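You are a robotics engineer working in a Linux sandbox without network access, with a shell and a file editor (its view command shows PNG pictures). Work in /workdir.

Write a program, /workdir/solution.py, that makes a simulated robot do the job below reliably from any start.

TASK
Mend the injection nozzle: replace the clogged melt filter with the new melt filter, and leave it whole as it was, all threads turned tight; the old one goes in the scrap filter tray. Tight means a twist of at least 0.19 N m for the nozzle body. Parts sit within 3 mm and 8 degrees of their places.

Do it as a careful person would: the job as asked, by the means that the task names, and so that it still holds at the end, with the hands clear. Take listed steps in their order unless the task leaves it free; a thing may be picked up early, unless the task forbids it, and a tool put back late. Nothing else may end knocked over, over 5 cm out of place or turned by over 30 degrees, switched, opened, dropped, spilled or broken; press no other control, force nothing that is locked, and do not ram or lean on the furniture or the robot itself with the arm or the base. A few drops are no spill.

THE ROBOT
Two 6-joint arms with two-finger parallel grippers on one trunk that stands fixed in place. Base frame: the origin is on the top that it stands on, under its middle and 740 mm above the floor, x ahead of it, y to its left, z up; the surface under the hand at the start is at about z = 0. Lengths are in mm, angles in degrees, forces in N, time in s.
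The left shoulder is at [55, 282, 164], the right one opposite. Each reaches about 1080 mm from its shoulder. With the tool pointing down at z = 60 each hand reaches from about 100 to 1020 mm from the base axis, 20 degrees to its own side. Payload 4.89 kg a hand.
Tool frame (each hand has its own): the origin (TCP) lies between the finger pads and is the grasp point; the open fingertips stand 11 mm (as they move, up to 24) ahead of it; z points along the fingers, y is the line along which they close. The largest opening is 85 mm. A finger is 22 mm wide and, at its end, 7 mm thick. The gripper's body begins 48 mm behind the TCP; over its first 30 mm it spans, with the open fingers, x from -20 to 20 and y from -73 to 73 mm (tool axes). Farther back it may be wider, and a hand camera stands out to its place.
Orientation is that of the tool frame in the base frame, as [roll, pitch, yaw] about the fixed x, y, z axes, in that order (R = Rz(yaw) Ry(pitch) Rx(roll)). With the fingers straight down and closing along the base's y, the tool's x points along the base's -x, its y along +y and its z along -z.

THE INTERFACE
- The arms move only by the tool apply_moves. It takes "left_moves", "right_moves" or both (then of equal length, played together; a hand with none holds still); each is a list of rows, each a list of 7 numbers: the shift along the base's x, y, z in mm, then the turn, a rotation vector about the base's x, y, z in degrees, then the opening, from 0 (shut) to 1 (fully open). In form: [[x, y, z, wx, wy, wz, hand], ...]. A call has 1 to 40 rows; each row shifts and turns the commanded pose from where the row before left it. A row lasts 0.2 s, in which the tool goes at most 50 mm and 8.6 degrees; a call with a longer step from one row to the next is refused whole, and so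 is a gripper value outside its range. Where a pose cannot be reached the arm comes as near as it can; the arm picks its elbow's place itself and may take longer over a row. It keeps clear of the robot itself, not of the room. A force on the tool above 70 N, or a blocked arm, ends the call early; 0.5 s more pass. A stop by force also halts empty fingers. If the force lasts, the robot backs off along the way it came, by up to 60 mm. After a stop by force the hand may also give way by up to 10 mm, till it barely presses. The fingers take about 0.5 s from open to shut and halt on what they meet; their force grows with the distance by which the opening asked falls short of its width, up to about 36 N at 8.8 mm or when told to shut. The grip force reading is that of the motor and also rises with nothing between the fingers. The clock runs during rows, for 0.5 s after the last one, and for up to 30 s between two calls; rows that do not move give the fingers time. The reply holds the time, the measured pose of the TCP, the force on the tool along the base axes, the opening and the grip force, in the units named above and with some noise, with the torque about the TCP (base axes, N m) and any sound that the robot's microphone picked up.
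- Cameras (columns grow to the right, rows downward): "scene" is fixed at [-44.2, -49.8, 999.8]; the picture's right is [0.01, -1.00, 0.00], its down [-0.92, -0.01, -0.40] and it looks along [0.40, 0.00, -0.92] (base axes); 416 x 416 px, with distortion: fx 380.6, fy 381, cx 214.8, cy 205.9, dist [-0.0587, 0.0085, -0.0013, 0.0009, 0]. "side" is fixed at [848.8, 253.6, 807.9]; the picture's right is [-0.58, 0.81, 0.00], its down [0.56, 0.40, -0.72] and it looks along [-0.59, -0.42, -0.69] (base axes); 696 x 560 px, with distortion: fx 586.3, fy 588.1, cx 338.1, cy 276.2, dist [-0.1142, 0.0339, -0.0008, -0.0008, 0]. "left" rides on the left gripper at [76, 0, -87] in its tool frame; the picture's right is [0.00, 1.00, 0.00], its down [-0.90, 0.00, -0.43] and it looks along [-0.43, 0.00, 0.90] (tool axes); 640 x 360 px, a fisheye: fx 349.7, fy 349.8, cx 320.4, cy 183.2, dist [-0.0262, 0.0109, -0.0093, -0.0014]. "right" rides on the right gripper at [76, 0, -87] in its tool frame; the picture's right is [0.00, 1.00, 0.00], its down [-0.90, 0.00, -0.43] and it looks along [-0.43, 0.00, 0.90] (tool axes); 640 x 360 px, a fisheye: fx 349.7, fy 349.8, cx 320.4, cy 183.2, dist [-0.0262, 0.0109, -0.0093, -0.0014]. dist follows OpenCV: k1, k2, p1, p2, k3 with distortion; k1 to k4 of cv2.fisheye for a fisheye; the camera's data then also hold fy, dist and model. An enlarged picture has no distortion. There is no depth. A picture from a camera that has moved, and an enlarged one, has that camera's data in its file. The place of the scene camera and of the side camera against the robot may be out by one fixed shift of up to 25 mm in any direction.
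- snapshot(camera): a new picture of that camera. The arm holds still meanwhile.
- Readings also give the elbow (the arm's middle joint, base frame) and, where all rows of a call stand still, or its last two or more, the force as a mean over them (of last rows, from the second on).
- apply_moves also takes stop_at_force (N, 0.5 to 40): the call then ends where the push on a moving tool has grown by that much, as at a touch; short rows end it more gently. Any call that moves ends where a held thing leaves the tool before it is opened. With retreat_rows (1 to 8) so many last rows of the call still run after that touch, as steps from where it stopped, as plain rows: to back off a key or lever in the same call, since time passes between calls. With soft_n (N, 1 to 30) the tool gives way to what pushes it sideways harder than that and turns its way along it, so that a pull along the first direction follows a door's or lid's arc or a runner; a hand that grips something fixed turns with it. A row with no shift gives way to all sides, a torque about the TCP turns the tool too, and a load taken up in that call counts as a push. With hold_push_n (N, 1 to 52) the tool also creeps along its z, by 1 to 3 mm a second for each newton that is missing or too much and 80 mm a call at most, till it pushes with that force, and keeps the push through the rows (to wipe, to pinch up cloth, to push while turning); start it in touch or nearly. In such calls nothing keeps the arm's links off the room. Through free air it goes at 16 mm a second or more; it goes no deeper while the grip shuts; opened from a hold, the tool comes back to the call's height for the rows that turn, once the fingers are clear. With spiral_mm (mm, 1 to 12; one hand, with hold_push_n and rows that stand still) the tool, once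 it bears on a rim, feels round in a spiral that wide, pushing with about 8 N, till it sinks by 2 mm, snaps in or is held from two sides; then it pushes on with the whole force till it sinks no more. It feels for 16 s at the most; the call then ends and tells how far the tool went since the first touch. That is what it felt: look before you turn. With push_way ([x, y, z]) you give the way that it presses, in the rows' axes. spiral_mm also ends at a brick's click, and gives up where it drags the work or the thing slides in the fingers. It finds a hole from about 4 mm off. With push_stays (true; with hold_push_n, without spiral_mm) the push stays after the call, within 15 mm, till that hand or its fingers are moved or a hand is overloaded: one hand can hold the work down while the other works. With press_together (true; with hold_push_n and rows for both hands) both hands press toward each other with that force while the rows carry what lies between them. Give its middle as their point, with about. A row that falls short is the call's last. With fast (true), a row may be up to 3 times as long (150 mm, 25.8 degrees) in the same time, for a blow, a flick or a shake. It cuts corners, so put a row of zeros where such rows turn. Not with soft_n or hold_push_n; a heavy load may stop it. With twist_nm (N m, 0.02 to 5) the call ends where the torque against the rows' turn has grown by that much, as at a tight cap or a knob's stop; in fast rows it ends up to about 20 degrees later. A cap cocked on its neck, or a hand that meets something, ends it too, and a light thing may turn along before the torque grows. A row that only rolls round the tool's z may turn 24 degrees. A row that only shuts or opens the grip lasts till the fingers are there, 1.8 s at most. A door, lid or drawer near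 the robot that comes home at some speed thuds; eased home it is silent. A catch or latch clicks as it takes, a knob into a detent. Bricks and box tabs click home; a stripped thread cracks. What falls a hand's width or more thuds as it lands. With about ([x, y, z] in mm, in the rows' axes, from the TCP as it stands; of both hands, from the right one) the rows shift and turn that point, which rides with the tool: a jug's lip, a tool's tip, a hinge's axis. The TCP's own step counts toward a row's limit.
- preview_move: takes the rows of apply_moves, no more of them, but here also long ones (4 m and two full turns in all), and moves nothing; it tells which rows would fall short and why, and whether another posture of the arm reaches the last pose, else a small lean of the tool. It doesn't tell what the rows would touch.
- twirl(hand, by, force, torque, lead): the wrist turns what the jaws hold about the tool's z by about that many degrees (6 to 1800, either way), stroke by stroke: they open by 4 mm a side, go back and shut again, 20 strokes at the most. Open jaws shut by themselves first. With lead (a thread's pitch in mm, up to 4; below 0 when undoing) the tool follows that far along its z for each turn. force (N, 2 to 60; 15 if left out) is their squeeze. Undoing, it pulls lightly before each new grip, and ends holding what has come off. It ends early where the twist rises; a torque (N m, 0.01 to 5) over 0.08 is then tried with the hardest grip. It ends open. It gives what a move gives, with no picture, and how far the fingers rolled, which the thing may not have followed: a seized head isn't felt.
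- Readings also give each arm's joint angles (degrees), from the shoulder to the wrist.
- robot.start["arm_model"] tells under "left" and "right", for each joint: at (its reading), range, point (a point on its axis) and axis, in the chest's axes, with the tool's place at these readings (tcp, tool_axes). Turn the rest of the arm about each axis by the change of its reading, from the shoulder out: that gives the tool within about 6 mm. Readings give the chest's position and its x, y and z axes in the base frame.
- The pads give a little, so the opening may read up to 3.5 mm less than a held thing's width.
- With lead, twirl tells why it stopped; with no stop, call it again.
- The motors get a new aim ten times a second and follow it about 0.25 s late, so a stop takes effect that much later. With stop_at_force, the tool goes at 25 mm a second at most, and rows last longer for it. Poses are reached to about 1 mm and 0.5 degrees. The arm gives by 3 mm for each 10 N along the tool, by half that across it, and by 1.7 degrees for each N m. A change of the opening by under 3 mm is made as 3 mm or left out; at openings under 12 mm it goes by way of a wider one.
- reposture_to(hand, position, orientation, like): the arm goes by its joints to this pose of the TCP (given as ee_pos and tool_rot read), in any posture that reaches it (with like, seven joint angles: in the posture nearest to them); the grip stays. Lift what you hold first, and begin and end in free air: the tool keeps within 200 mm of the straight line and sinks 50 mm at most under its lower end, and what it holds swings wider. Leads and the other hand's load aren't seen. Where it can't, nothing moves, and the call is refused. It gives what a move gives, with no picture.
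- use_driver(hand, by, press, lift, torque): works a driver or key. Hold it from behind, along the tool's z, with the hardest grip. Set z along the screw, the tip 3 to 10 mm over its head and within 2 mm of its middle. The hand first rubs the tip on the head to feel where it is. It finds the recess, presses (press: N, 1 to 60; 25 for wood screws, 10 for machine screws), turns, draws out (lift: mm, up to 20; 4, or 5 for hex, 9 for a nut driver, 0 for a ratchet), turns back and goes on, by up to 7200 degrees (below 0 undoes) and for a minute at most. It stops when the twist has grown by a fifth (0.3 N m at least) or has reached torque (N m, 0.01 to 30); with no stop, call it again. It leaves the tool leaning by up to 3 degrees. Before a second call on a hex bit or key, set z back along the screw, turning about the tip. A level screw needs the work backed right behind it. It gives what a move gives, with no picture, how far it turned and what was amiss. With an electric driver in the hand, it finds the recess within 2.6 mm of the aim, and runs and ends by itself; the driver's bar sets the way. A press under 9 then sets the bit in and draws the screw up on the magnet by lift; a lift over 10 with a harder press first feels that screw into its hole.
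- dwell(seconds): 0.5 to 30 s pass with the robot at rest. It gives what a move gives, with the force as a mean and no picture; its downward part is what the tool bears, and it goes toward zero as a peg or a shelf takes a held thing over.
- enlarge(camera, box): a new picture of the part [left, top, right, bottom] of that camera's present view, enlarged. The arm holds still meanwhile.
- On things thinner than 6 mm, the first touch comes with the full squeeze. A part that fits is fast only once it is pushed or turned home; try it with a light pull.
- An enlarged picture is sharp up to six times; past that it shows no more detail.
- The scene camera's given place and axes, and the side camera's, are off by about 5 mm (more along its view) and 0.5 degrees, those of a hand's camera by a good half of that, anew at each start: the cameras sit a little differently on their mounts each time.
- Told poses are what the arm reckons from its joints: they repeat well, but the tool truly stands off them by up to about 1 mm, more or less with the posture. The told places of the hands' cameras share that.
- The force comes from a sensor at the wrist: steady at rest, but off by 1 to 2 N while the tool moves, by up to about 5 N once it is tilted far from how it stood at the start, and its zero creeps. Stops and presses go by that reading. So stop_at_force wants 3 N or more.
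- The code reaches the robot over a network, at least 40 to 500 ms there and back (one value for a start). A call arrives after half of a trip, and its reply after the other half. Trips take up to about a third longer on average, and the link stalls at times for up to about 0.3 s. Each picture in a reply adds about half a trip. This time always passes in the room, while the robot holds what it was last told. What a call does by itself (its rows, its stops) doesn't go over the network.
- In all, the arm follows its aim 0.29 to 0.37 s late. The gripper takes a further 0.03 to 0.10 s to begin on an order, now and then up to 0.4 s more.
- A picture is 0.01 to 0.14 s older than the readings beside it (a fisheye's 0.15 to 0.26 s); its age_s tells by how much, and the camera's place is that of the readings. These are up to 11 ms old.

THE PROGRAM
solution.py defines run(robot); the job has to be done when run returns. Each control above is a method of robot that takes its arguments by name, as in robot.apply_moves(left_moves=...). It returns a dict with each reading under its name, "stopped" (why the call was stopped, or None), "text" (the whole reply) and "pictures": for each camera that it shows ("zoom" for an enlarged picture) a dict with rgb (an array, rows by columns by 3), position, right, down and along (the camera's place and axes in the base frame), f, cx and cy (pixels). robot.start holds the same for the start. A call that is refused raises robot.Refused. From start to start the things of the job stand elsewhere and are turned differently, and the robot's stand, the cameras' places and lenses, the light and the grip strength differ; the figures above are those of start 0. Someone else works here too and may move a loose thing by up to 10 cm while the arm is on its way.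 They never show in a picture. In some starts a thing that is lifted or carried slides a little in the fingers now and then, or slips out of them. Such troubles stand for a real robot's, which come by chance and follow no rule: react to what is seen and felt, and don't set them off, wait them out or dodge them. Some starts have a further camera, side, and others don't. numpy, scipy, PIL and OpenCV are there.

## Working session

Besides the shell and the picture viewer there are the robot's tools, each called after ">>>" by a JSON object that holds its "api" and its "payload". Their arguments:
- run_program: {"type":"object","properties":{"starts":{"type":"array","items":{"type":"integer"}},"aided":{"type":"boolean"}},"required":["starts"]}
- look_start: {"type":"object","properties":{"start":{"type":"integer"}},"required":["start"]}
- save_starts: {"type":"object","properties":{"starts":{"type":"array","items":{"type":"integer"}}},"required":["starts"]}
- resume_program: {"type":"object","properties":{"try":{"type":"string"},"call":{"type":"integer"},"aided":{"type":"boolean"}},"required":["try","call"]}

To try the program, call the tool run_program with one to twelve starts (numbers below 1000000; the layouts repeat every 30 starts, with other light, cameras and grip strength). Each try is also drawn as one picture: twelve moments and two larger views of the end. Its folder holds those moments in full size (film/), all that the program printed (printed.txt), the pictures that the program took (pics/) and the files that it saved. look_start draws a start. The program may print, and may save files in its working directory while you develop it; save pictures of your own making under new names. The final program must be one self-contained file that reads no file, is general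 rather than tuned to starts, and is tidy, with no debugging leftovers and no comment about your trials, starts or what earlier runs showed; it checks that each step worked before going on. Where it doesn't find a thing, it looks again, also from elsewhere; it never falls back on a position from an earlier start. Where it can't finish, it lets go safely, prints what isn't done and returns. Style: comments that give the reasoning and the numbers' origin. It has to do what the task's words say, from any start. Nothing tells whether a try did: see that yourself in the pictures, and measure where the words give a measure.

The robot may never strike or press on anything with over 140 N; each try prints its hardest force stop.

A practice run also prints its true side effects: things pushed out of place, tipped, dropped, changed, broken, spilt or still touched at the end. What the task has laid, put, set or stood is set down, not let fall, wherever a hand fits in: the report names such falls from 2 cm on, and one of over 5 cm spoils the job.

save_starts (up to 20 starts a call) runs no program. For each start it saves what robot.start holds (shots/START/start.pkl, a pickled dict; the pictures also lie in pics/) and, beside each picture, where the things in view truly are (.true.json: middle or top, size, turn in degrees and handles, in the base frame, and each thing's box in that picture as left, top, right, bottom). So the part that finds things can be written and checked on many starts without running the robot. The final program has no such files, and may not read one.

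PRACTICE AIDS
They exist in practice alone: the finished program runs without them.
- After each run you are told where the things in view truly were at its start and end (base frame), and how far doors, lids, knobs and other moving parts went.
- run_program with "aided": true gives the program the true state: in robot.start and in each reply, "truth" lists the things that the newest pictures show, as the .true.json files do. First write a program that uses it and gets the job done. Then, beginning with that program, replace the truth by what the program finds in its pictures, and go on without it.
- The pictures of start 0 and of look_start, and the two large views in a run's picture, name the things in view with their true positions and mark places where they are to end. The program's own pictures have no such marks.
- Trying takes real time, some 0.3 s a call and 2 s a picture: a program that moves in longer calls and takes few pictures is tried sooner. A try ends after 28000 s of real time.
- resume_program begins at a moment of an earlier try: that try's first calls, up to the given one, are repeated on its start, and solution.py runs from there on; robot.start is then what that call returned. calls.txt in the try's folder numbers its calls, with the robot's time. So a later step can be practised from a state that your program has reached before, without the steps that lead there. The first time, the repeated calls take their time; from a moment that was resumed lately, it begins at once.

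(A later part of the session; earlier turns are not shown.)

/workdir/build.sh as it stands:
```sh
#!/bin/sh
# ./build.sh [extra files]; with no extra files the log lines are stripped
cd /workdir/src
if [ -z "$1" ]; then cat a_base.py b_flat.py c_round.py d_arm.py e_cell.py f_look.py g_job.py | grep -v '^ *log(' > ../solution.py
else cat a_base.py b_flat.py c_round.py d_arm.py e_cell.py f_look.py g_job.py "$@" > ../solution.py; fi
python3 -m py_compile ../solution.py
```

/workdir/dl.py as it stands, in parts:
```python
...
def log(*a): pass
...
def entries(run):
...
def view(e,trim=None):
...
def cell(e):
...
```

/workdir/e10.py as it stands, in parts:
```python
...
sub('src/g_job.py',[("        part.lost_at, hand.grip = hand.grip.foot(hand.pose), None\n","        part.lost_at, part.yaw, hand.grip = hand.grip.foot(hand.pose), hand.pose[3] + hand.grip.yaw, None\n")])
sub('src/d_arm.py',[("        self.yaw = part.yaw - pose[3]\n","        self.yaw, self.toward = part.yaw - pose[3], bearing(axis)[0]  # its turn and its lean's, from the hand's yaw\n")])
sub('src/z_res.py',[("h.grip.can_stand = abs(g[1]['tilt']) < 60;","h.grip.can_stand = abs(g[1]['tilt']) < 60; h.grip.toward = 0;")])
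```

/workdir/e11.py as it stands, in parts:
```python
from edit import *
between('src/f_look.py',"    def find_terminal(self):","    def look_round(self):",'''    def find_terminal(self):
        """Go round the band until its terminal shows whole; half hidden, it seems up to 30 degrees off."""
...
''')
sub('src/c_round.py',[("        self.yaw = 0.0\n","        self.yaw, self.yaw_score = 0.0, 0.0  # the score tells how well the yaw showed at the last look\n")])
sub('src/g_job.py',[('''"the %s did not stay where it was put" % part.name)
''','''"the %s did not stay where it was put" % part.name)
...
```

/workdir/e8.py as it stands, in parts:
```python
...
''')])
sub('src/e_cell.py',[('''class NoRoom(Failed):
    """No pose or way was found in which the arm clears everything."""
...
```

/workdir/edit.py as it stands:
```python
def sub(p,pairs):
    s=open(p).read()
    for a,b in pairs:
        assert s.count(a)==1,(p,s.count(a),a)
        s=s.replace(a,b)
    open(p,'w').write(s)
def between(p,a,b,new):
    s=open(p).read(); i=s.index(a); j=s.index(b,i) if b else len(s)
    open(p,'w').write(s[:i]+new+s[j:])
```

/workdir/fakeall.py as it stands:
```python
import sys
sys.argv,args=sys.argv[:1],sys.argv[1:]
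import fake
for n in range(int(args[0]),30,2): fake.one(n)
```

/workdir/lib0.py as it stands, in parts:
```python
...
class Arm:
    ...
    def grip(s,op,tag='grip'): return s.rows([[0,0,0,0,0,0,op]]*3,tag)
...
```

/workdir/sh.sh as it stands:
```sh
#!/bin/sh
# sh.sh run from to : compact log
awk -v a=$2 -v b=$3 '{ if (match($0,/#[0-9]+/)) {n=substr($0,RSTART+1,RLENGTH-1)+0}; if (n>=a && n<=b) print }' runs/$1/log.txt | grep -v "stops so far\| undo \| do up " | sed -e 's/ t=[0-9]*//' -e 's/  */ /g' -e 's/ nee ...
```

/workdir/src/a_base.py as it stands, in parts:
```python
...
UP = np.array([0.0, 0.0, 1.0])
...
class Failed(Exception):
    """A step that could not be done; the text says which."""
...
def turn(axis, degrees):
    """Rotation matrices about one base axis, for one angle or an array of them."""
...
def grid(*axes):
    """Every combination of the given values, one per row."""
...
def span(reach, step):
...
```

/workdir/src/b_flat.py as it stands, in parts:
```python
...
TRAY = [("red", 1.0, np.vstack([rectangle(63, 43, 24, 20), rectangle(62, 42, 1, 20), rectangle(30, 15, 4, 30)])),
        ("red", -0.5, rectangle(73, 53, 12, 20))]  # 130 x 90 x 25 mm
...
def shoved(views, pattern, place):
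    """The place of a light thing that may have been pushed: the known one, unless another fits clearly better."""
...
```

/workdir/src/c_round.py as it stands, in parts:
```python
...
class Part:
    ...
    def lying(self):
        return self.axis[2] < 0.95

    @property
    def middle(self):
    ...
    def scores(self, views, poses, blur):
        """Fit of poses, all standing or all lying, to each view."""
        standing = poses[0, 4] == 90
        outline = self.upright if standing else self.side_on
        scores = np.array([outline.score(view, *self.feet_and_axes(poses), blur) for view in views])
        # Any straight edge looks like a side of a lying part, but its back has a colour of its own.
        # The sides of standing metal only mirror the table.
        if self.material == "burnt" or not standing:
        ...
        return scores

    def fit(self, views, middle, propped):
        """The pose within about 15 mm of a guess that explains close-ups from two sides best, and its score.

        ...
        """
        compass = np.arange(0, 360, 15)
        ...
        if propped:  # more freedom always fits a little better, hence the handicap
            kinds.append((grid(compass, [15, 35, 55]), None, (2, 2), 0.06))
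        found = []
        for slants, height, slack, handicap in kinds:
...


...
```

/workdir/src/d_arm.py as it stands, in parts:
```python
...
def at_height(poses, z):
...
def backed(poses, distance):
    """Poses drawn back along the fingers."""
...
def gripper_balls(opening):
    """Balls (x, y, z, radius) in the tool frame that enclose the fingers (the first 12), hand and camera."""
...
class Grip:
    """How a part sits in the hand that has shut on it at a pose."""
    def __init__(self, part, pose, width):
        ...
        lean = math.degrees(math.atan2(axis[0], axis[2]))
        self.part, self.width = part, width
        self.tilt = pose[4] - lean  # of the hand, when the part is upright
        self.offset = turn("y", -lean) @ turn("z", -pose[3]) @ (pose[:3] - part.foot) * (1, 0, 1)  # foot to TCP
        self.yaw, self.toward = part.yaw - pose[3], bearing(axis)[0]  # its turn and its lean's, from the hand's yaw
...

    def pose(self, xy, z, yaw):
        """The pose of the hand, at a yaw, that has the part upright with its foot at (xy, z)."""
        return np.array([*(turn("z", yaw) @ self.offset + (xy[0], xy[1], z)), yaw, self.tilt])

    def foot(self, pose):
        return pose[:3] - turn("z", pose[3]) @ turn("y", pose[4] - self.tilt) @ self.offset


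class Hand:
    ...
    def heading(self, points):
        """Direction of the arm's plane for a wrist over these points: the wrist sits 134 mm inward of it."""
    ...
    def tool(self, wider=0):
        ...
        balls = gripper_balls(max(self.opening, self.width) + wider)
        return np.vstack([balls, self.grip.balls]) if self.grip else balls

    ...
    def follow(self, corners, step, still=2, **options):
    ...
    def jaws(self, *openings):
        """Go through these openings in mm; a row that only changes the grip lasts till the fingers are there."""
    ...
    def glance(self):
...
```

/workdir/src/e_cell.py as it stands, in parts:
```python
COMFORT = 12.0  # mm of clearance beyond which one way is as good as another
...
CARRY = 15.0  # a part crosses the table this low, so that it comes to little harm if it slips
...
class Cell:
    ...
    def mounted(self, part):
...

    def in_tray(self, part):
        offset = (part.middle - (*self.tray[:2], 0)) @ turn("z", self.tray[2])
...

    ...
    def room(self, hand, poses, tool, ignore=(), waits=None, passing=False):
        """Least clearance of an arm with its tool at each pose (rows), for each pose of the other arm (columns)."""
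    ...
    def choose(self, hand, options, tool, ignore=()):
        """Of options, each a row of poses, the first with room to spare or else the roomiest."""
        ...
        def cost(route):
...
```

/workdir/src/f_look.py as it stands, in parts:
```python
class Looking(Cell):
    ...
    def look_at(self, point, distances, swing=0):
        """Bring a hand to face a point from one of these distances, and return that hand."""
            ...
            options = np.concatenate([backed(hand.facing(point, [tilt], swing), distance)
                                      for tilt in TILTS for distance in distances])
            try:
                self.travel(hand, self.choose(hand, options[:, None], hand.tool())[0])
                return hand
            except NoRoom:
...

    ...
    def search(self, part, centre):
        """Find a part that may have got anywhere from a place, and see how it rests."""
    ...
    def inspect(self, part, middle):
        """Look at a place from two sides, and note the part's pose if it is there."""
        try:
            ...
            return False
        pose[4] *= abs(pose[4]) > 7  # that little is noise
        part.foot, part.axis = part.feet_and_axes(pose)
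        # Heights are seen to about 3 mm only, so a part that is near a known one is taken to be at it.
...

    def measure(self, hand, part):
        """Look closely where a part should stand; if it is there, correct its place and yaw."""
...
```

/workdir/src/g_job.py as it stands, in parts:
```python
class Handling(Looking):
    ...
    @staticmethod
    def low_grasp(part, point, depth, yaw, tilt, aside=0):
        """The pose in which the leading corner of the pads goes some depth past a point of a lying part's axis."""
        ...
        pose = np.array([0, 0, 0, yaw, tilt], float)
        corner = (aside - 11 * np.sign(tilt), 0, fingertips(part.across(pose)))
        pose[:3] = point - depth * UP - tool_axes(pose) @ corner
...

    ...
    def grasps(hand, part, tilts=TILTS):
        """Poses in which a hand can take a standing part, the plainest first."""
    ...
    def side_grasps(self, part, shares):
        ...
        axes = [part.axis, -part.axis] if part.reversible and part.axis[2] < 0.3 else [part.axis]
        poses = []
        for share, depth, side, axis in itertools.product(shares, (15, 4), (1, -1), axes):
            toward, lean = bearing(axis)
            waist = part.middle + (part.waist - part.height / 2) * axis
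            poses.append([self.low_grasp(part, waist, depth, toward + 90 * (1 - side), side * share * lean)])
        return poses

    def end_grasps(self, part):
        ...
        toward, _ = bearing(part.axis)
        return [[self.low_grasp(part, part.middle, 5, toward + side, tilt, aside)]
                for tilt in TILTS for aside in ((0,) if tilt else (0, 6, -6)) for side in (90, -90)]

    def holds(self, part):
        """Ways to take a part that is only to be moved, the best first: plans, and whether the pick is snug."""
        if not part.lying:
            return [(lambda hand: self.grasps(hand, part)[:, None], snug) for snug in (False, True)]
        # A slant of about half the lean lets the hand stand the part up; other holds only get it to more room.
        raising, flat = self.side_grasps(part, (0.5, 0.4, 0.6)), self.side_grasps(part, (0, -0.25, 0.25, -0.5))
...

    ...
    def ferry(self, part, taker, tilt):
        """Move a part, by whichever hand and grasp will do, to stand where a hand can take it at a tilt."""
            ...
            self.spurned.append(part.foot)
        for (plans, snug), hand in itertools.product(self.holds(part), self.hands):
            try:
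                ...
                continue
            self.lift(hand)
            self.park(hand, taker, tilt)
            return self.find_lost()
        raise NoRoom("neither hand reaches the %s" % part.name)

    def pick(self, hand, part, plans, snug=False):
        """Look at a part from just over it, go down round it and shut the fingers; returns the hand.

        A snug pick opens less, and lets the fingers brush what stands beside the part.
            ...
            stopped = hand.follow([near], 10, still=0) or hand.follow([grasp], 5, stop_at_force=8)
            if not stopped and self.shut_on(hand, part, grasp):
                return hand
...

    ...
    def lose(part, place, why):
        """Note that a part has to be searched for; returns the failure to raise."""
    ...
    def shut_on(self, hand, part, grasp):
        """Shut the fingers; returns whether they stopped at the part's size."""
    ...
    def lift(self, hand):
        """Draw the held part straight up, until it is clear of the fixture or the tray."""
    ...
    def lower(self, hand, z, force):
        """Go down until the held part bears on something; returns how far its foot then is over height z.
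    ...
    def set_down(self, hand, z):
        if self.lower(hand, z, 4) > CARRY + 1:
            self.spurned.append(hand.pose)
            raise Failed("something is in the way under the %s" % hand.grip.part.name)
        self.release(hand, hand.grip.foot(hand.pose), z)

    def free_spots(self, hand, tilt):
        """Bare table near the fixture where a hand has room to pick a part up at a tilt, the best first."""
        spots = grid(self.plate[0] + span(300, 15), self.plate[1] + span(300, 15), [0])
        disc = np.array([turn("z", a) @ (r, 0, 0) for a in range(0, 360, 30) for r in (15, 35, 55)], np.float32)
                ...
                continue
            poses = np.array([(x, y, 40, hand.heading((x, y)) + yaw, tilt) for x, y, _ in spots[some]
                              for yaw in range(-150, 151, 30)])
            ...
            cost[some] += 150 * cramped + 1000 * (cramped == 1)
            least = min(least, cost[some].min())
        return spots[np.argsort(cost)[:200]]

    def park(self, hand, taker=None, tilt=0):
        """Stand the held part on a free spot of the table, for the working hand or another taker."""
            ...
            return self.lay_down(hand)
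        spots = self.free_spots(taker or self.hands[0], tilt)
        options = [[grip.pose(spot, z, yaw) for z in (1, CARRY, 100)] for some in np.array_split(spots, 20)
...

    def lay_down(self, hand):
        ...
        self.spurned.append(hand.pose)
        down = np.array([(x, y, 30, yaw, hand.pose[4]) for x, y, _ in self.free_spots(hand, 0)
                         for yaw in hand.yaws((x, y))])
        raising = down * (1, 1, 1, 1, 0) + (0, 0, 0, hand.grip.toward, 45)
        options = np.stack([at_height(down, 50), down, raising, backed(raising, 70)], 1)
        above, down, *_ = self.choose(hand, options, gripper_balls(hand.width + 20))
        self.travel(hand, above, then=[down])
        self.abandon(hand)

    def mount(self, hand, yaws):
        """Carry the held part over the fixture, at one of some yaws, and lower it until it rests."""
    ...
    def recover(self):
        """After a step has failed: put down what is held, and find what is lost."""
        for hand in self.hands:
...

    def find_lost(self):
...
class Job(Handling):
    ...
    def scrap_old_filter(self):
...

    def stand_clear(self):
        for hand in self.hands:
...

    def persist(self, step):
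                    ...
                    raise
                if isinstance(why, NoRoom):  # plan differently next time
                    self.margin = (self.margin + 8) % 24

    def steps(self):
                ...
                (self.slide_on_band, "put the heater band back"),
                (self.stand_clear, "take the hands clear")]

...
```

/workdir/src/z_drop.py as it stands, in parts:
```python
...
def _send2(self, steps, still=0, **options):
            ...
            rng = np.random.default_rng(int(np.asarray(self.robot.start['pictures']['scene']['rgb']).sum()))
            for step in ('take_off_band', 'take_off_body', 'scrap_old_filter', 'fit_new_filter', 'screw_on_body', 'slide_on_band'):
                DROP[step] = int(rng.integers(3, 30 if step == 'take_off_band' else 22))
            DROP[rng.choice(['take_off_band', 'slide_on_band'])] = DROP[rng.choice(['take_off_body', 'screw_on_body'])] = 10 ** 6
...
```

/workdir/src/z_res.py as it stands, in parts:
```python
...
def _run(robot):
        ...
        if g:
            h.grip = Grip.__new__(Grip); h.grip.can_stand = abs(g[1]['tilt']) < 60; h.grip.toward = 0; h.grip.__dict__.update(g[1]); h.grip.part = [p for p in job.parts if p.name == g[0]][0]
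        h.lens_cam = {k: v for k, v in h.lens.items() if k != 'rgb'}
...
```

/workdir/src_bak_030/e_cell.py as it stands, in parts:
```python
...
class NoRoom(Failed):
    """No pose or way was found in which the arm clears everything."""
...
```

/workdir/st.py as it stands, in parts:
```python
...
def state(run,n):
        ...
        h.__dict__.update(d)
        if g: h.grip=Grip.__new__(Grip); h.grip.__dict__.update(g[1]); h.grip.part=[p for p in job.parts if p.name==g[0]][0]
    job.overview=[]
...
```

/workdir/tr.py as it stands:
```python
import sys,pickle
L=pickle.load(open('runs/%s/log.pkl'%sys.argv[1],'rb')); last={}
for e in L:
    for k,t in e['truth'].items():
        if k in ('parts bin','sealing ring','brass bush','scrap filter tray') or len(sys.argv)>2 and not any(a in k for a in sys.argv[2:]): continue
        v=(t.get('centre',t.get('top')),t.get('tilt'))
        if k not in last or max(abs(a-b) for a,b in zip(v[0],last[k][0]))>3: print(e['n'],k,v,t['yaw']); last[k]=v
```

View /workdir/v/a.png

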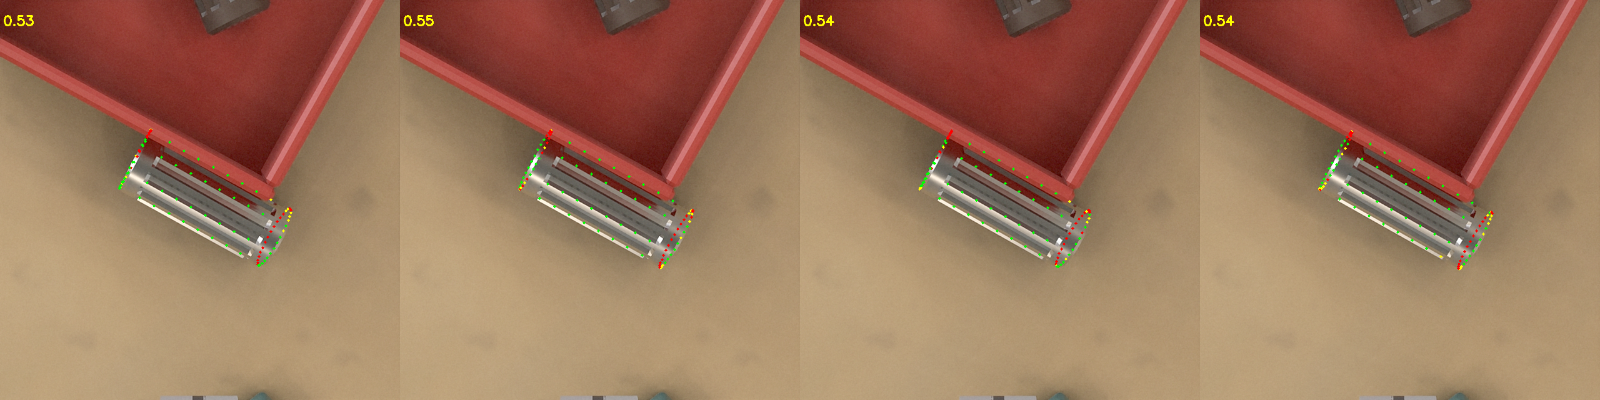

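```bash
cd /workdir && cp -r src src_bak_043 && cat > e12.py <<'E'
from edit import *
# steep slants
sub('src/c_round.py',[("        return self.axis[2] < 0.95\n","        return self.axis[2] < 0.99\n"),
('''        """Fit of poses, all standing or all lying, to each view."""
        standing = poses[0, 4] == 90
''','''        """Fit of poses, all more or less standing or all more or less lying, to each view."""
        standing = poses[:, 4].mean() > 45
'''),
("""            kinds.append((grid(compass, [15, 35, 55]), None, (2, 2), 0.06))
""","""            kinds += [(grid(compass, slants), None, (2, 2), 0.06) for slants in ([15, 35], [55, 70])]
""")])
sub('src/f_look.py',[("        pose[4] *= abs(pose[4]) > 7  # that little is noise\n","        pose[4] = 90 if pose[4] > 81 else pose[4] * (abs(pose[4]) > 7)  # that little of a slant is noise\n"),
("""                                      for tilt in TILTS for distance in distances])
""","""                                      for tilt in TILTS for distance in distances])
            same = np.abs(options - hand.pose)[:, 3:].max(1) < min(swing, 25)  # these would show nothing new
            options = options[np.argsort(same, kind="stable")]
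""")])
# slides
sub('src/d_arm.py',[("        self.part, self.width = part, width\n","        self.part, self.width = part, width\n        self.slide = 0.0  # how far it is reckoned to have slid down in the fingers\n"),
("@ self.offset + (xy[0], xy[1], z)), yaw, self.tilt])","@ self.offset + (xy[0], xy[1], z + self.slide)), yaw, self.tilt])"),
("@ turn(\"y\", pose[4] - self.tilt) @ self.offset\n","@ turn(\"y\", pose[4] - self.tilt) @ self.offset - self.slide * UP\n"),
("np.vstack([balls, self.grip.balls]) if self.grip else balls","np.vstack([balls, self.grip.balls + (0, 0, self.grip.slide, 0)]) if self.grip else balls")])
sub('src/g_job.py',[("""        if self.lower(hand, z, 4) > CARRY + 1:
            self.spurned.append(hand.pose)
            raise Failed("something is in the way under the %s" % hand.grip.part.name)
""","""        self.lower(hand, z, 4)
"""),
("""                else:
                    self.lift(hand)
                    self.park(hand)
        self.find_lost()
""","""                else:
                    hand.grip.slide = 15.0  # which may be why the step failed
                    self.lift(hand)
                    self.park(hand)
        self.find_lost()
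        for part in filter(self.askew, self.parts):
            self.ferry(part, self.hands[0], 0)
"""),
("        \"\"\"After a step has failed: put down what is held, and find what is lost.\"\"\"","        \"\"\"After a step has failed: put down what is held, find what is lost and free what is caught.\"\"\""),
# end grasps
("    def low_grasp(part, point, depth, yaw, tilt, aside=0):","    def low_grasp(part, point, depth, yaw, tilt):"),
("        corner = (aside - 11 * np.sign(tilt), 0,","        corner = (-11 * np.sign(tilt), 0,"),
("""        return [[self.low_grasp(part, part.middle, 5, toward + side, tilt, aside)]
                for tilt in TILTS for aside in ((0,) if tilt else (0, 6, -6)) for side in (90, -90)]
""","""        poses = []
        for tilt, aside, yaw in itertools.product(TILTS, (0, 6, -6), (toward + 90, toward - 90)):
            aside += 11 * np.sign(tilt) * (abs(tilt) < 25)  # steep fingers have their middles over it, not a corner
            poses.append([self.low_grasp(part, part.middle + turn("z", yaw) @ (aside, 0, 0), 5, yaw, tilt)])
        return poses
"""),
# neighbour
("""            return self.find_lost()
        raise NoRoom("neither""","""            return self.find_lost()
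        for other in self.parts if part.lying else []:  # it may have rolled up against another part
            loose = other.foot is not None and other.foot[2] < 1 and not other.lying
            if loose and np.linalg.norm((other.foot - part.middle)[:2]) < 100:
                return self.ferry(other, self.hands[0], 0)
        raise NoRoom("neither"""),
# narrower retry
("""            if not stopped and self.shut_on(""","""            if stopped and part.lying:  # a finger may have landed on what the part lies next to
                hand.follow([near], 10)
                hand.jaws(size + 6)
                stopped = hand.follow([grasp], 5, stop_at_force=8)
            log("descent", stopped, hand.pose - grasp)
            if not stopped and self.shut_on("""),
# lay down
("""for x, y, _ in self.free_spots(hand, 0)
""","""for x, y, _ in self.free_spots(self.hands[0], 0)
"""),
("""        options = np.stack([at_height(down, 50), down, raising, backed(raising, 70)], 1)
        above, down, *_ = self.choose(hand, options, gripper_balls(hand.width + 20))
""","""        options = np.stack([at_height(down, 50), down, raising, backed(raising, 70)], 1)
        try:
            above, down, *_ = self.choose(hand, options, gripper_balls(hand.width + 20))
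        except NoRoom:  # then the other hand has to raise it
            above, down = self.choose(hand, options[:, :2], gripper_balls(hand.width + 20))
"""),
("""    def stand_clear(self):""",'''    def check_tray(self):
        """The tray and the filter in it are light, and a jolt since may have parted them."""
        old = self.old
        if self.in_tray(old):
            hand = self.look_at(old.middle, (140, 190, 260))
            self.tray = shoved([hand.glance()], TRAY, self.tray)
            if not (self.inspect(old, old.middle) if old.lying else self.measure(hand, old)):
                self.search(old, old.middle)
        self.scrap_old_filter()

    def stand_clear(self):'''),
("""                (self.stand_clear, "take""","""                (self.check_tray, "see that the clogged filter is still in the tray"),
                (self.stand_clear, "take"""),
("""                if isinstance(why, NoRoom):  # plan differently next time
                    self.margin = (self.margin + 8) % 24
""","""                if isinstance(why, NoRoom):  # plan differently next time, and from a fresh look at what has fallen
                    self.margin = (self.margin + 8) % 24
                    for part in self.parts:
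                        if part.foot is not None and part.lying and not self.margin and not self.in_tray(part):
                            self.lose(part, part.middle, "")
""")])
sub('src/e_cell.py',[("    def in_tray(self, part):",'''    def askew(self, part):
        """Whether a part is caught high on the fixture, without being down in its place."""
        if part.foot is None or part.middle[2] < 45 or np.linalg.norm(part.middle[:2] - self.plate[:2]) > 35:
            return False
        return part.lying or not self.mounted(part) or part.foot[2] > part.rest + 1

    def in_tray(self, part):''')])
sub('src/z_res.py',[("h.grip.toward = 0;","h.grip.toward = h.grip.slide = 0;")])
sub('st.py',[("h.grip=Grip.__new__(Grip);","h.grip=Grip.__new__(Grip); h.grip.slide=0;")])
sub('src/z_drop.py',[("'screw_on_body', 'slide_on_band'):\n","'screw_on_body', 'slide_on_band', 'check_tray'):\n")])
E
python3 e12.py && cat > t17.py <<'E'
from dl import *
import time
L=entries('runs/043_start67')
E=[e for e in L if 150<e['n']<=158]
V=[view(e) for e in E if e['name']=='enlarge']
j=cell(E[-1]); p=j.new
t=time.time();pose,s=p.fit(V,np.array([*j.plate[:2],65]),True);print(pose,s,p.scores(V,pose[None],.3).T,time.time()-t)
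E
python3 t17.py
```

```text
[851.6  200.21  74.1   81.4   59.8 ] 0.49564308166503906 [[0.56 0.59]] 9.032073974609375
```

```bash
cd /workdir && python3 - <<'E'
from edit import *
between('src/g_job.py',"                if isinstance(why, NoRoom):  # plan differently","    def steps(self):",'''                if isinstance(why, NoRoom):
                    self.think_again()

    def think_again(self):
        """Plan with another margin next time. Once all three are used up, take a new look at what has fallen."""
        self.margin = (self.margin + 8) % 24
        for part in self.parts:
            if not self.margin and part.foot is not None and part.lying and not self.in_tray(part):
                part.foot, part.lost_at = None, part.middle

''')
E
printf '043_start67 150\n043_start71 264\n043_start72 256\n043_start73 117\n043_start75 209\n043_start78 181\n' > resume.txt; ./build.sh z_dev.py z_res.py
```

```text
(no output)
```

>>> {"api": "resume_program", "payload": {"try": "043_start67", "call": 150, "aided": true}}

```text
start 67: the program ran to its end; ended at 548 s after 111 calls; force stops 0; side effects: none; picture: runs/044_start67/film.png
truly, at the start (base frame, mm): new melt filter middle [826.0, 111.0, 23.0], turned 125.0 degrees; heater band middle [853.0, 190.0, 78.0], turned 90.0 degrees; nozzle body middle [850.0, 190.0, 85.0], turned 90.0 degrees; scrap top [852.0, -90.0, 4.0], turned 81.0 degrees; nozzle leaflet middle [639.0, 73.0, 133.0], turned 101.0 degrees; parts bin middle [500.0, -330.0, 60.0], turned 91.0 degrees
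truly, at the end (base frame, mm): new melt filter middle [850.0, 190.0, 65.0], turned 116.0 degrees; heater band middle [853.0, 190.0, 78.0], turned 92.0 degrees; nozzle body middle [850.0, 190.0, 85.0], turned 94.0 degrees; clogged melt filter middle [839.0, -55.0, 27.0], turned -121.0 degrees; scrap top [852.0, -90.0, 4.0], turned 81.0 degrees; nozzle leaflet middle [639.0, 73.0, 133.0], turned 101.0 degrees; parts bin middle [500.0, -330.0, 60.0], turned 91.0 degrees
resuming 043_start67 150 off 0.4
```

>>> {"api": "resume_program", "payload": {"try": "043_start71", "call": 264, "aided": true}}

```text
start 71: the program ran to its end; ended at 720 s after 86 calls; force stops 0; side effects: none; picture: runs/045_start71/film.png
truly, at the start (base frame, mm): new melt filter middle [930.0, 169.0, 23.0], turned -81.0 degrees; heater band middle [853.0, 190.0, 78.0], turned 90.0 degrees; nozzle body middle [850.0, 190.0, 85.0], turned 90.0 degrees; scrap top [958.0, -23.0, 4.0], turned 100.0 degrees; nozzle leaflet middle [582.0, 279.0, 133.0], turned 76.0 degrees; parts bin middle [500.0, -330.0, 60.0], turned 91.0 degrees; brass bush middle [574.0, -290.0, 15.0], turned 0.0 degrees; brass bush middle [576.0, -329.0, 15.0], turned 0.0 degrees; brass bush middle [524.0, -372.0, 15.0], turned 0.0 degrees; brass bush middle [576.0, -371.0, 15.0], turned 0.0 degrees
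truly, at the end (base frame, mm): new melt filter middle [850.0, 190.0, 65.0], turned 25.0 degrees; heater band middle [853.0, 190.0, 78.0], turned 91.0 degrees; nozzle body middle [850.0, 190.0, 85.0], turned -31.0 degrees; clogged melt filter middle [952.0, -31.0, 13.0], turned 0.0 degrees; scrap top [958.0, -24.0, 4.0], turned 100.0 degrees; nozzle leaflet middle [582.0, 279.0, 133.0], turned 76.0 degrees; parts bin middle [500.0, -330.0, 60.0], turned 91.0 degrees; brass bush middle [574.0, -290.0, 15.0], turned 0.0 degrees; brass bush middle [576.0, -329.0, 15.0], turned 0.0 degrees; brass bush middle [524.0, -372.0, 15.0], turned 0.0 degrees; brass bush middle [576.0, -371.0, 15.0], turned 0.0 degrees
resuming 043_start71 264 off 0.5
```

>>> {"api": "resume_program", "payload": {"try": "043_start72", "call": 256, "aided": true}}

```text
start 72: the program ran to its end; ended at 946 s after 199 calls; force stops 0; side effects: none; picture: runs/046_start72/film.png
truly, at the start (base frame, mm): new melt filter middle [834.0, 259.0, 23.0], turned 36.0 degrees; heater band middle [753.0, 190.0, 78.0], turned 90.0 degrees; nozzle body middle [750.0, 190.0, 85.0], turned 90.0 degrees; scrap top [749.0, -64.0, 4.0], turned 116.0 degrees; nozzle leaflet middle [474.0, 278.0, 133.0], turned 102.0 degrees; scrap filter tray middle [749.0, -64.0, 13.0], turned 116.0 degrees; brass bush middle [474.0, -290.0, 15.0], turned 0.0 degrees; brass bush middle [476.0, -329.0, 15.0], turned 0.0 degrees; parts bin middle [400.0, -330.0, 60.0], turned 91.0 degrees; brass bush middle [476.0, -371.0, 15.0], turned 0.0 degrees; brass bush middle [424.0, -372.0, 15.0], turned 0.0 degrees
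truly, at the end (base frame, mm): new melt filter middle [750.0, 190.0, 65.0], turned -21.0 degrees; heater band middle [753.0, 190.0, 78.0], turned 91.0 degrees; nozzle body middle [750.0, 190.0, 85.0], turned -29.0 degrees; clogged melt filter middle [750.0, -67.0, 27.0], turned 74.0 degrees; scrap top [750.0, -64.0, 4.0], turned 116.0 degrees; nozzle leaflet middle [474.0, 278.0, 133.0], turned 102.0 degrees; parts bin middle [400.0, -330.0, 60.0], turned 91.0 degrees; brass bush middle [474.0, -290.0, 15.0], turned 0.0 degrees; brass bush middle [476.0, -329.0, 15.0], turned 0.0 degrees; brass bush middle [476.0, -371.0, 15.0], turned 0.0 degrees; brass bush middle [424.0, -372.0, 15.0], turned 0.0 degrees
resuming 043_start72 256 off 0.5
#266 FAILED fit_new_filter the new filter is not where it was
#292 FAILED fit_new_filter the new filter is not where it was
```

>>> {"api": "resume_program", "payload": {"try": "043_start73", "call": 117, "aided": true}}

```text
start 73: the program ran to its end; ended at 668 s after 163 calls; force stops 0; side effects: none; picture: runs/047_start73/film.png
truly, at the start (base frame, mm): new melt filter middle [949.0, 191.0, 23.0], turned 92.0 degrees; heater band middle [853.0, 190.0, 78.0], turned 90.0 degrees; nozzle body middle [850.0, 190.0, 85.0], turned 90.0 degrees; scrap top [1003.0, 43.0, 4.0], turned 110.0 degrees; parts bin middle [500.0, -330.0, 60.0], turned 91.0 degrees; brass bush middle [574.0, -290.0, 15.0], turned 0.0 degrees; brass bush middle [576.0, -329.0, 15.0], turned 0.0 degrees; brass bush middle [524.0, -372.0, 15.0], turned 0.0 degrees; brass bush middle [576.0, -371.0, 15.0], turned 0.0 degrees; nozzle leaflet middle [681.0, 102.0, 133.0], turned 84.0 degrees
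truly, at the end (base frame, mm): new melt filter middle [850.0, 190.0, 65.0], turned -98.0 degrees; heater band middle [852.0, 190.0, 78.0], turned 94.0 degrees; nozzle body middle [850.0, 190.0, 85.0], turned 94.0 degrees; clogged melt filter middle [1002.0, 55.0, 13.0], turned -107.0 degrees; scrap top [1004.0, 39.0, 4.0], turned 110.0 degrees; parts bin middle [500.0, -330.0, 60.0], turned 91.0 degrees; brass bush middle [574.0, -290.0, 15.0], turned 0.0 degrees; brass bush middle [576.0, -329.0, 15.0], turned 0.0 degrees; brass bush middle [524.0, -372.0, 15.0], turned 0.0 degrees; brass bush middle [576.0, -371.0, 15.0], turned 0.0 degrees; nozzle leaflet middle [681.0, 102.0, 133.0], turned 84.0 degrees
resuming 043_start73 117 off 0.5
```

>>> {"api": "resume_program", "payload": {"try": "043_start75", "call": 209, "aided": true}}

```text
start 75: the program ran to its end; ended at 856 s after 175 calls; force stops 0; side effects: nz filter is still touched; picture: runs/048_start75/film.png
truly, at the start (base frame, mm): new melt filter middle [856.0, 92.0, 23.0], turned 145.0 degrees; heater band middle [853.0, 190.0, 78.0], turned 90.0 degrees; nozzle body middle [850.0, 190.0, 85.0], turned 90.0 degrees; scrap top [869.0, -53.0, 4.0], turned 94.0 degrees; nozzle leaflet middle [669.0, 132.0, 133.0], turned 93.0 degrees; parts bin middle [500.0, -330.0, 60.0], turned 91.0 degrees; brass bush middle [574.0, -290.0, 15.0], turned 0.0 degrees; brass bush middle [576.0, -329.0, 15.0], turned 0.0 degrees; brass bush middle [524.0, -372.0, 15.0], turned 0.0 degrees; brass bush middle [576.0, -371.0, 15.0], turned 0.0 degrees
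truly, at the end (base frame, mm): 
resuming 043_start75 209 off 0.6
#263 FAILED fit_new_filter there is no room for the right arm
#265 FAILED fit_new_filter there is no room for the right arm
#336 FAILED fit_new_filter the new filter cannot be taken as it has to be
#376 FAILED fit_new_filter there is no room for the right arm
#378 FAILED fit_new_filter there is no room for the right arm
#380 FAILED fit_new_filter there is no room for the right arm
#382 FAILED fit_new_filter there is no room for the right arm
#384 FAILED fit_new_filter there is no room for the right arm
Not done: there is no room for the right arm
```

>>> {"api": "resume_program", "payload": {"try": "043_start78", "call": 181, "aided": true}}

```text
start 78: the program ran to its end; ended at 674 s after 166 calls; force stops 0; side effects: none; picture: runs/049_start78/film.png
truly, at the start (base frame, mm): new melt filter middle [194.0, -137.0, 23.0], turned 80.0 degrees; heater band middle [197.0, -40.0, 78.0], turned -90.0 degrees; nozzle body middle [200.0, -40.0, 85.0], turned -90.0 degrees; scrap top [66.0, 177.0, 4.0], turned -62.0 degrees; nozzle leaflet middle [366.0, -1.0, 133.0], turned -85.0 degrees; parts bin middle [550.0, -560.0, 60.0], turned -89.0 degrees; parts bin middle [550.0, 480.0, 60.0], turned -89.0 degrees
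truly, at the end (base frame, mm): new melt filter middle [200.0, -40.0, 65.0], turned 87.0 degrees; heater band middle [198.0, -40.0, 78.0], turned -89.0 degrees; nozzle body middle [200.0, -40.0, 85.0], turned -33.0 degrees; clogged melt filter middle [67.0, 176.0, 27.0], turned -42.0 degrees; scrap top [62.0, 182.0, 4.0], turned -62.0 degrees; parts bin middle [550.0, 480.0, 60.0], turned -89.0 degrees
resuming 043_start78 181 off 0.2
#290 FAILED slide_on_band the heater band is not where it was
```

```bash
cd /workdir; ./sh.sh 048_start75 209 380 t | grep -v "leaflet\|burnt\|candidates\| 300\.\| 300 " | cut -c1-125 | head -60; ./sh.sh 049_start78 280 305 | cut -c1-140
```

```text
#209 STEP fit_new_filter
#211 lifted new filter [-1.5 -0.3 -0.3] 45.90 None
#211 travel right [ 986.6 -79.3 50. -122.6 49.9] room 8.75
#225 travel left [923.8 -2.6 173.5 129.1 30. ] room 12.00
#225 travel right [ 530. -286. 440. 0. 0.] room 12.00
#230 travel left [ 855.3 -96.9 234.2 -170.9 30. ] room 12.00
#234 found new filter [992. -74.9 10.5 327. 1. ] 0.45 TRUE [990, -75, 9] yaw 58 tilt 90
#235 travel right [948.2 -46.4 70.9 147. 45. ] room 8.00
#235 travel left [530. 286. 440. 0. 0.] room 12.00
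 #239 apply_moves ['the right forearm leant on something, up to 5 N']
#241 descent None [-0.1 0.6 0.4 -0. -0.3]
#243 took new filter 18.10 [ 0.1 0.5 -0.3 -0.1 0. ] [ 2.3 -1.4 0.5]
#244 lifted new filter [ 2.8 -1.1 -0.7] 18.10 None
#244 parking new filter [967. -24.1 35.2 76.8 -45. ]
#244 travel right [967. -24.1 49.2 76.8 -45. ] room 12.00
#249 lowered new filter -1.69 [967.7 -24.8 32.5 76.7 -45. ] [-1.1 -0.9 2.4] 18.10 True
#252 measured new filter [973.8 -6.8 0. ] 0.51 off [ 1.4 -1.8 0. ] TRUE [990, -75, 9] yaw 58 tilt 90
#253 travel right [ 948.7 -33.3 106.2 -133.3 30. ] room 12.00
#257 measured new filter [972.1 -4.3 0. ] 0.66 off [-1.6 2.5 0. ] TRUE [990, -75, 9] yaw 58 tilt 90
#259 descent None [ 0.5 0.8 0. 0.1 -0.1]
#262 took new filter 17.80 [ 0.3 -0.5 0.3 0.1 0.3] [ 0.2 -1. 2.1]
#263 lifted new filter [-0.1 -1.4 0.3] 17.80 None
#263 FAILED fit_new_filter there is no room for the right arm
#265 lifted new filter [ 0.5 -1.6 0.1] 17.80 None
#265 FAILED fit_new_filter there is no room for the right arm
#267 lifted new filter [ 0.4 -1.4 0.3] 17.80 None
#267 parking new filter [ 971.5 -109.5 59.3 -124.2 30.3]
#267 travel right [ 971.5 -109.5 73.3 -124.2 30.3] room 8.00
#271 lowered new filter -15.20 [ 971.8 -110.1 43.1 -124.3 30.7] [ 0.1 -0.9 2.3] 17.80 True
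#274 measured new filter [ 971.2 -108.6 0. ] 0.67 off [-0.9 1.1 0. ] TRUE [990, -75, 9] yaw 58 tilt 90
#275 travel right [ 946.7 -113.3 111.6 10.9 -20. ] room 12.00
#278 measured new filter [ 970.6 -111.7 0. ] 0.51 off [-0.6 -3.1 0. ] TRUE [990, -75, 9] yaw 58 tilt 90
#280 descent None [ 0.3 -0.1 0.6 0.1 0.2]
#281 took new filter 17.80 [ 0.3 -0.1 1.1 -0.4 0.2] [ 0.9 -1.5 2.4]
#282 lifted new filter [ 1.1 -1.4 -0.1] 17.80 None
#282 parking new filter [ 972. -109.3 45.1 10.8 -19.8]
#282 travel right [ 972. -109.3 59.1 10.8 -19.8] room 12.00
#286 lowered new filter -0.10 [ 971.5 -109.2 44. 10.9 -19.8] [ 1.1 -1. 1.7] 17.80 True
#289 measured new filter [ 972.1 -110.9 0. ] 0.51 off [ 0.9 -1.6 0. ] TRUE [990, -75, 9] yaw 58 tilt 90
#290 travel right [ 947.5 -115.5 111.6 10.7 -20. ] room 12.00
#293 measured new filter [ 971.7 -110.9 0. ] 0.51 off [-0.4 0. 0. ] TRUE [990, -75, 9] yaw 58 tilt 90
#295 descent None [ 0.3 -0.4 0.1 0.3 0.3]
#296 took new filter 17.80 [ 0.3 -0.4 0.3 0.2 0.3] [ 0.8 -0.9 1.8]
#297 lifted new filter [ 1.2 -0.7 -0.2] 17.80 None
#297 parking new filter [ 971.9 -109.3 44.3 10.8 -19.7]
#297 travel right [ 971.9 -109.3 58.3 10.8 -19.7] room 12.00
#301 lowered new filter 0.10 [ 972.1 -109.3 43.4 10.4 -19.7] [ 0.6 -0.8 1.4] 17.80 True
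#304 measured new filter [ 972.4 -110.8 0. ] 0.52 off [ 0.5 -1.5 0. ] TRUE [990, -75, 9] yaw 58 tilt 90
#305 travel right [ 947.9 -115.5 111.6 10.7 -20. ] room 12.00
#308 measured new filter [ 972.1 -111. 0. ] 0.52 off [-0.2 -0.1 0. ] TRUE [990, -75, 9] yaw 58 tilt 90
#310 descent None [ 0.1 0.4 -0.1 0.2 -0.2]
#311 took new filter 17.80 [ 0.1 0.4 0. 0.2 -0.2] [ 0.8 -0.9 1.7]
#312 lifted new filter [ 1.2 -1. -0.2] 17.80 None
#312 parking new filter [ 971.8 -109.3 44. 10.8 -20.2]
#312 travel right [ 971.8 -109.3 58. 10.8 -20.2] room 12.00
#316 lowered new filter -0.10 [ 972.3 -109.5 42.9 10.9 -20.2] [ 0.6 -1.1 1.4] 17.80 True
#319 measured new filter [ 972.5 -110.8 0. ] 0.51 off [ 0.4 -1.2 0. ] TRUE [990, -75, 9] yaw 58 tilt 90
#320 travel right [ 948. -115.4 111.6 10.7 -20. ] room 12.00
#323 measured new filter [ 972.7 -110.9 0. ] 0.53 off [ 0.1 -0.1 0. ] TRUE [990, -75, 9] yaw 58 tilt 90
#325 descent None [ 0.4 -0.6 -0.7 0.2 -0.2]
#280 measured nozzle body [200.1 -40.5 40. ] 0.68 off [0.2 0.4 0. ] TRUE [200, -40, 85] yaw -33 tilt 0
#280 hexagon 56.50 0.54 was 49.40 TRUE [200, -40, 85] yaw -33 tilt 0
#280 tight 0.37
#280 STEP slide_on_band
#284 measured heater band [123.6 63.4 0. ] 0.45 off [0.1 0. 0. ] TRUE [121, 65, 16] yaw -100 tilt 0
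#284 terminal 170.00 0.84 was 170.00 TRUE [121, 65, 16] yaw -100 tilt 0
#286 descent None [ 0.5 -0.5 -0.5 -0.2 0.2]
#288 took heater band 0.00 [ 0.2 -0. 0.3 0.2 0.2] [0.4 0. 0.4]
#290 FAILED slide_on_band the heater band is not where it was
#300 leaflet [366.5 -3.5 275. ] tray [ 67.3 176.7 116.2] block [ 189.8 -237.1 90. ] TRUE [366, -1, 133] yaw -85 tilt 0
#300 candidates [73.8 52.2 16. 0. 90. 0.5] [ 22.8 -373.8 21.5 135. 0. 0.2] [ 10.8 -406.8 21.5 255. 0. 0.2]
```

```bash
cd /workdir && cat > e13.py <<'E'
from edit import *
between('src/g_job.py',"    def free_spots(self, hand, tilt):","        spots = grid(self.plate[0] + span(300",'''    def cramped(self, hand, spots, tilt):
        """For each spot of the table, the share of the yaws at which a hand at a tilt has no room there."""
        poses = np.array([(x, y, 40, hand.heading((x, y)) + yaw, tilt) for x, y, _ in spots
                          for yaw in range(-150, 151, 30)])
        return (self.room(hand, poses, gripper_balls(63)) < COMFORT - 1).reshape(len(spots), -1).mean(1)

    def free_spots(self, giver, taker, tilt):
        """Bare table near the fixture where a taker can pick up at a tilt what a giver holds, the best first."""
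''')
between('src/g_job.py',"            poses = np.array([(x, y, 40, hand.heading((x, y)) + yaw, tilt) for x, y, _ in spots[some]","            least = min(",'''            cramped = self.cramped(taker, spots[some], tilt)
            cost[some] += 150 * cramped + 1000 * (cramped == 1)
            if giver is not taker:  # both have to reach it, the taker at least with its fingers slanted outward
                cost[some] += 2000 * (self.cramped(giver, spots[some], min(giver.grip.tilt, 50)) == 1)
                cost[some] += 1000 * (cramped == 1) * (self.cramped(taker, spots[some], -45) == 1)
''')
sub('src/g_job.py',[("spots = self.free_spots(taker or self.hands[0], tilt)","spots = self.free_spots(hand, taker or self.hands[0], tilt)"),
("self.free_spots(self.hands[0], 0)","self.free_spots(hand, self.hands[0], 0)"),
("min(giver.grip.tilt, 50)","giver.pose[4] if not giver.grip.can_stand else giver.grip.tilt"),
("    def holds(self, part):","    def holds(self, part, taker):"),
("self.holds(part)","self.holds(part, taker)"),
("""            return [(lambda hand: self.grasps(hand, part)[:, None], snug) for snug in (False, True)]
""","""            def plans(hand):  # to hand it over takes all the reach there is, which slanted fingers have
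                return self.grasps(hand, part, TILTS if hand is taker else TILTS[::-1])[:, None]

            return [(plans, False), (plans, True)]
""")])
sub('src/g_job.py',[("""            if giver is not taker:  # both have to reach it, the taker at least with its fingers slanted outward
                cost[some] += 2000 * (self.cramped(giver, spots[some], giver.pose[4] if not giver.grip.can_stand else giver.grip.tilt) == 1)
""","""            if giver is not taker:  # both have to reach it, the taker at least with its fingers slanted outward
                slant = giver.grip.tilt if giver.grip.can_stand else giver.pose[4]
                cost[some] += 2000 * (self.cramped(giver, spots[some], slant) == 1)
""")])
E
python3 e13.py && cat > t19.py <<'E'
from st import *
import time
for run,n in (('043_start75',209),('048_start75',263)):
    j=state(run,n); h=[h for h in j.hands if h.grip][0]; j.margin=0
    for t in ([h.grip.tilt] if n==209 else [30,50,-50,45]):
        h.grip.tilt=t
        t0=time.time(); sp=j.free_spots(h,j.hands[0],0)
        print(run,t,sp[:4,:2].round().tolist(),j.cramped(j.hands[0],sp[:4],0),j.cramped(j.hands[0],sp[:4],-45),j.cramped(h,sp[:4],t if n!=209 else 50),round(time.time()-t0,1))
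E
python3 t19.py
```

```text
043_start75 -39.99902840458397 [[582.0, 461.0], [567.0, 461.0], [552.0, 476.0], [957.0, 131.0]] [0. 0. 0. 1.] [0.36 0.36 0.36 0.93] [0.91 0.91 0.91 0.91] 4.2
048_start75 30 [[957.0, 296.0], [942.0, 266.0], [957.0, 386.0], [957.0, 311.0]] [0. 0. 0. 0.] [0.91 0.91 0.82 0.91] [1. 1. 1. 1.] 4.3
048_start75 50 [[582.0, 461.0], [567.0, 461.0], [552.0, 476.0], [942.0, 101.0]] [0. 0. 0. 1.] [0.36 0.36 0.36 1.  ] [0.91 0.91 0.91 1.  ] 3.8
048_start75 -50 [[582.0, 461.0], [567.0, 461.0], [552.0, 476.0], [942.0, 101.0]] [0. 0. 0. 1.] [0.36 0.36 0.36 1.  ] [0.91 0.91 0.91 1.  ] 3.8
048_start75 45 [[567.0, 461.0], [942.0, 101.0], [1062.0, -4.0], [1062.0, -34.0]] [0. 1. 1. 1.] [0.36 1.   1.   1.  ] [0.91 0.91 1.   1.  ] 3.8
```

```bash
cd /workdir && ./build.sh z_dev.py z_res.py && (timeout 560 python3 fakeall.py 0 > f0.txt 2>&1 & timeout 560 python3 fakeall.py 1 > f1.txt 2>&1; wait); cat f0.txt f1.txt | cut -c1-130 | tail -34
```

```text
Traceback (most recent call last):
  File "/workdir/fakeall.py", line 4, in <module>
    for n in range(int(args[0]),30,2): fake.one(n)
                                       ~~~~~~~~^^^
  File "/workdir/fake.py", line 60, in one
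    for step in [s for s,_ in j.steps()]: j.persist(step)
                                          ~~~~~~~~~^^^^^^
  File "<string>", line 1766, in persist
  File "<string>", line 1583, in take_off_band
  File "<string>", line 1493, in park
  File "<string>", line 1449, in set_down
  File "<string>", line 1418, in release
  File "<string>", line 1130, in find_terminal
  File "<string>", line 786, in close_up
AttributeError: 'Fake' object has no attribute 'enlarge'
Traceback (most recent call last):
  File "/workdir/fakeall.py", line 4, in <module>
    for n in range(int(args[0]),30,2): fake.one(n)
                                       ~~~~~~~~^^^
  File "/workdir/fake.py", line 60, in one
    for step in [s for s,_ in j.steps()]: j.persist(step)
                                          ~~~~~~~~~^^^^^^
  File "<string>", line 1766, in persist
  File "<string>", line 1583, in take_off_band
  File "<string>", line 1493, in park
  File "<string>", line 1449, in set_down
  File "<string>", line 1418, in release
  File "<string>", line 1130, in find_terminal
  File "<string>", line 786, in close_up
AttributeError: 'Fake' object has no attribute 'enlarge'
```

>>> {"api": "resume_program", "payload": {"try": "043_start75", "call": 209, "aided": true}}

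```text
start 75: the program ran to its end; ended at 988 s after 247 calls; force stops 0; side effects: none; picture: runs/050_start75/film.png
truly, at the start (base frame, mm): new melt filter middle [856.0, 92.0, 23.0], turned 145.0 degrees; heater band middle [853.0, 190.0, 78.0], turned 90.0 degrees; nozzle body middle [850.0, 190.0, 85.0], turned 90.0 degrees; scrap top [869.0, -53.0, 4.0], turned 94.0 degrees; nozzle leaflet middle [669.0, 132.0, 133.0], turned 93.0 degrees; parts bin middle [500.0, -330.0, 60.0], turned 91.0 degrees; brass bush middle [574.0, -290.0, 15.0], turned 0.0 degrees; brass bush middle [576.0, -329.0, 15.0], turned 0.0 degrees; brass bush middle [524.0, -372.0, 15.0], turned 0.0 degrees; brass bush middle [576.0, -371.0, 15.0], turned 0.0 degrees
truly, at the end (base frame, mm): 
resuming 043_start75 209 off 0.6
```

```bash
cd /workdir; python3 tr.py 050_start75 "new melt filter" "nozzle body" "heater band" "clogged melt filter" "nozzle leaflet" | tail -12; grep -c "leant" runs/050_start75/log.txt; grep "leant\|tight\|parking" runs/050_start75/log.txt | cut -c1-150; sed -n 30,66p fake.py
```

```text
2
   #239 apply_moves ['the right forearm leant on something, up to 5 N']
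#243 t=531 parking new filter [549.8 447.7  34.2  37.5 -45.2]
#311 t=682 parking nozzle body [951.2 315.   56.2 -74.4 -45.3]
#328 t=720 parking nozzle body [ 776.2  430.    64.2 -123.4    9.6]
#384 t=844 tight 0.34
   #389 apply_moves ['the left forearm leant on something, up to 9 N']
#420 t=914 parking heater band [781.3 421.4  30.5 116.6 -44.7]
    def __init__(s,robot,T,moved):
        super().__init__(robot); s.T=T; s.moved=moved
    def survey(s):
        T=s.T; s.floor=280
        s.plate=np.array([*T['nozzle body']['centre'][:2],T['nozzle body']['yaw']],float)
        tray=np.array([*T['scrap']['top'][:2],T['scrap']['yaw']],float); tray[:2]+=s.moved[2:]
        middle=(s.plate[:2]+tray[:2])/2
        s.hands.sort(key=lambda hand: np.linalg.norm(middle + (0, 80) - hand.shoulder[:2]))
        list(s.circle(300)); L=T['nozzle leaflet']
        s.leaflet=np.array([*L['centre'][:2],L['yaw']],float); s.leaflet=np.array([*placed([0,2,0],s.leaflet)[:2],L['yaw']])
        for part in (s.band,s.body,s.old): part.stand(s.plate,part.seat)
        s.floor=100; list(s.circle(195)); s.tray=tray; s.band.yaw=T['heater band']['yaw']-90
        s.new.stand(np.add(T['new melt filter']['centre'][:2],s.moved[:2]),0)
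        s.look_at(s.new.top,(90,150,240)); s.floor=0; s.overview=[None]
        global JOB; JOB=s
        s.block=np.array([*(s.plate[:2]+((-10,-200) if s.plate[0]<500 else (10,200))),90])
    def measure(s,hand,part): return True
    def shut_on(s,hand,part,grasp):
        s.robot.next_width=part.width; log('grasp',hand.side,part.name,grasp); return super().shut_on(hand,part,grasp)
    def lower(s,hand,z,force):
        hand.follow([hand.pose-(0,0,hand.grip.foot(hand.pose)[2]-z,0,0)],5); log('place',hand.side,hand.grip.part.name,hand.pose); return 0
def shown(views,material,points):
    p=points.astype(float)+5*UP
    return (JOB.distance(p)>0)*(p[...,0]<1100)*1.0
Hand.glance=lambda s:None
def find_pattern(v,p,c,*a): return c,1
def pattern_score(*a): return [1]
def one(n,moved=np.zeros(4),verbose=False):
    OUT.clear(); r=Fake(n); j=J(r,things(n),moved); t=time.time(); res='ok'
    try:
        for step in [s for s,_ in j.steps()]: j.persist(step)
    except Failed as e: res='FAIL '+str(e)
    tr=[o for o in OUT if o[0]=='travel']
    print(n,moved if moved.any() else '',res,j.hands[0].side,'rows',r.rows,'cpu %.0f'%(time.time()-t),'min room %.0f'%min(o[4] for o in tr),'max tries',max(o[8] for o in tr),'waits',sum(o[10]>0 for o in tr),
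          'tilts',[int(round(o[3][4])) for o in OUT if o[0]=='place'],[o[1:] for o in OUT if o[0]=='FAILED'][:3],flush=True)
    if verbose:
        for o in OUT:
```

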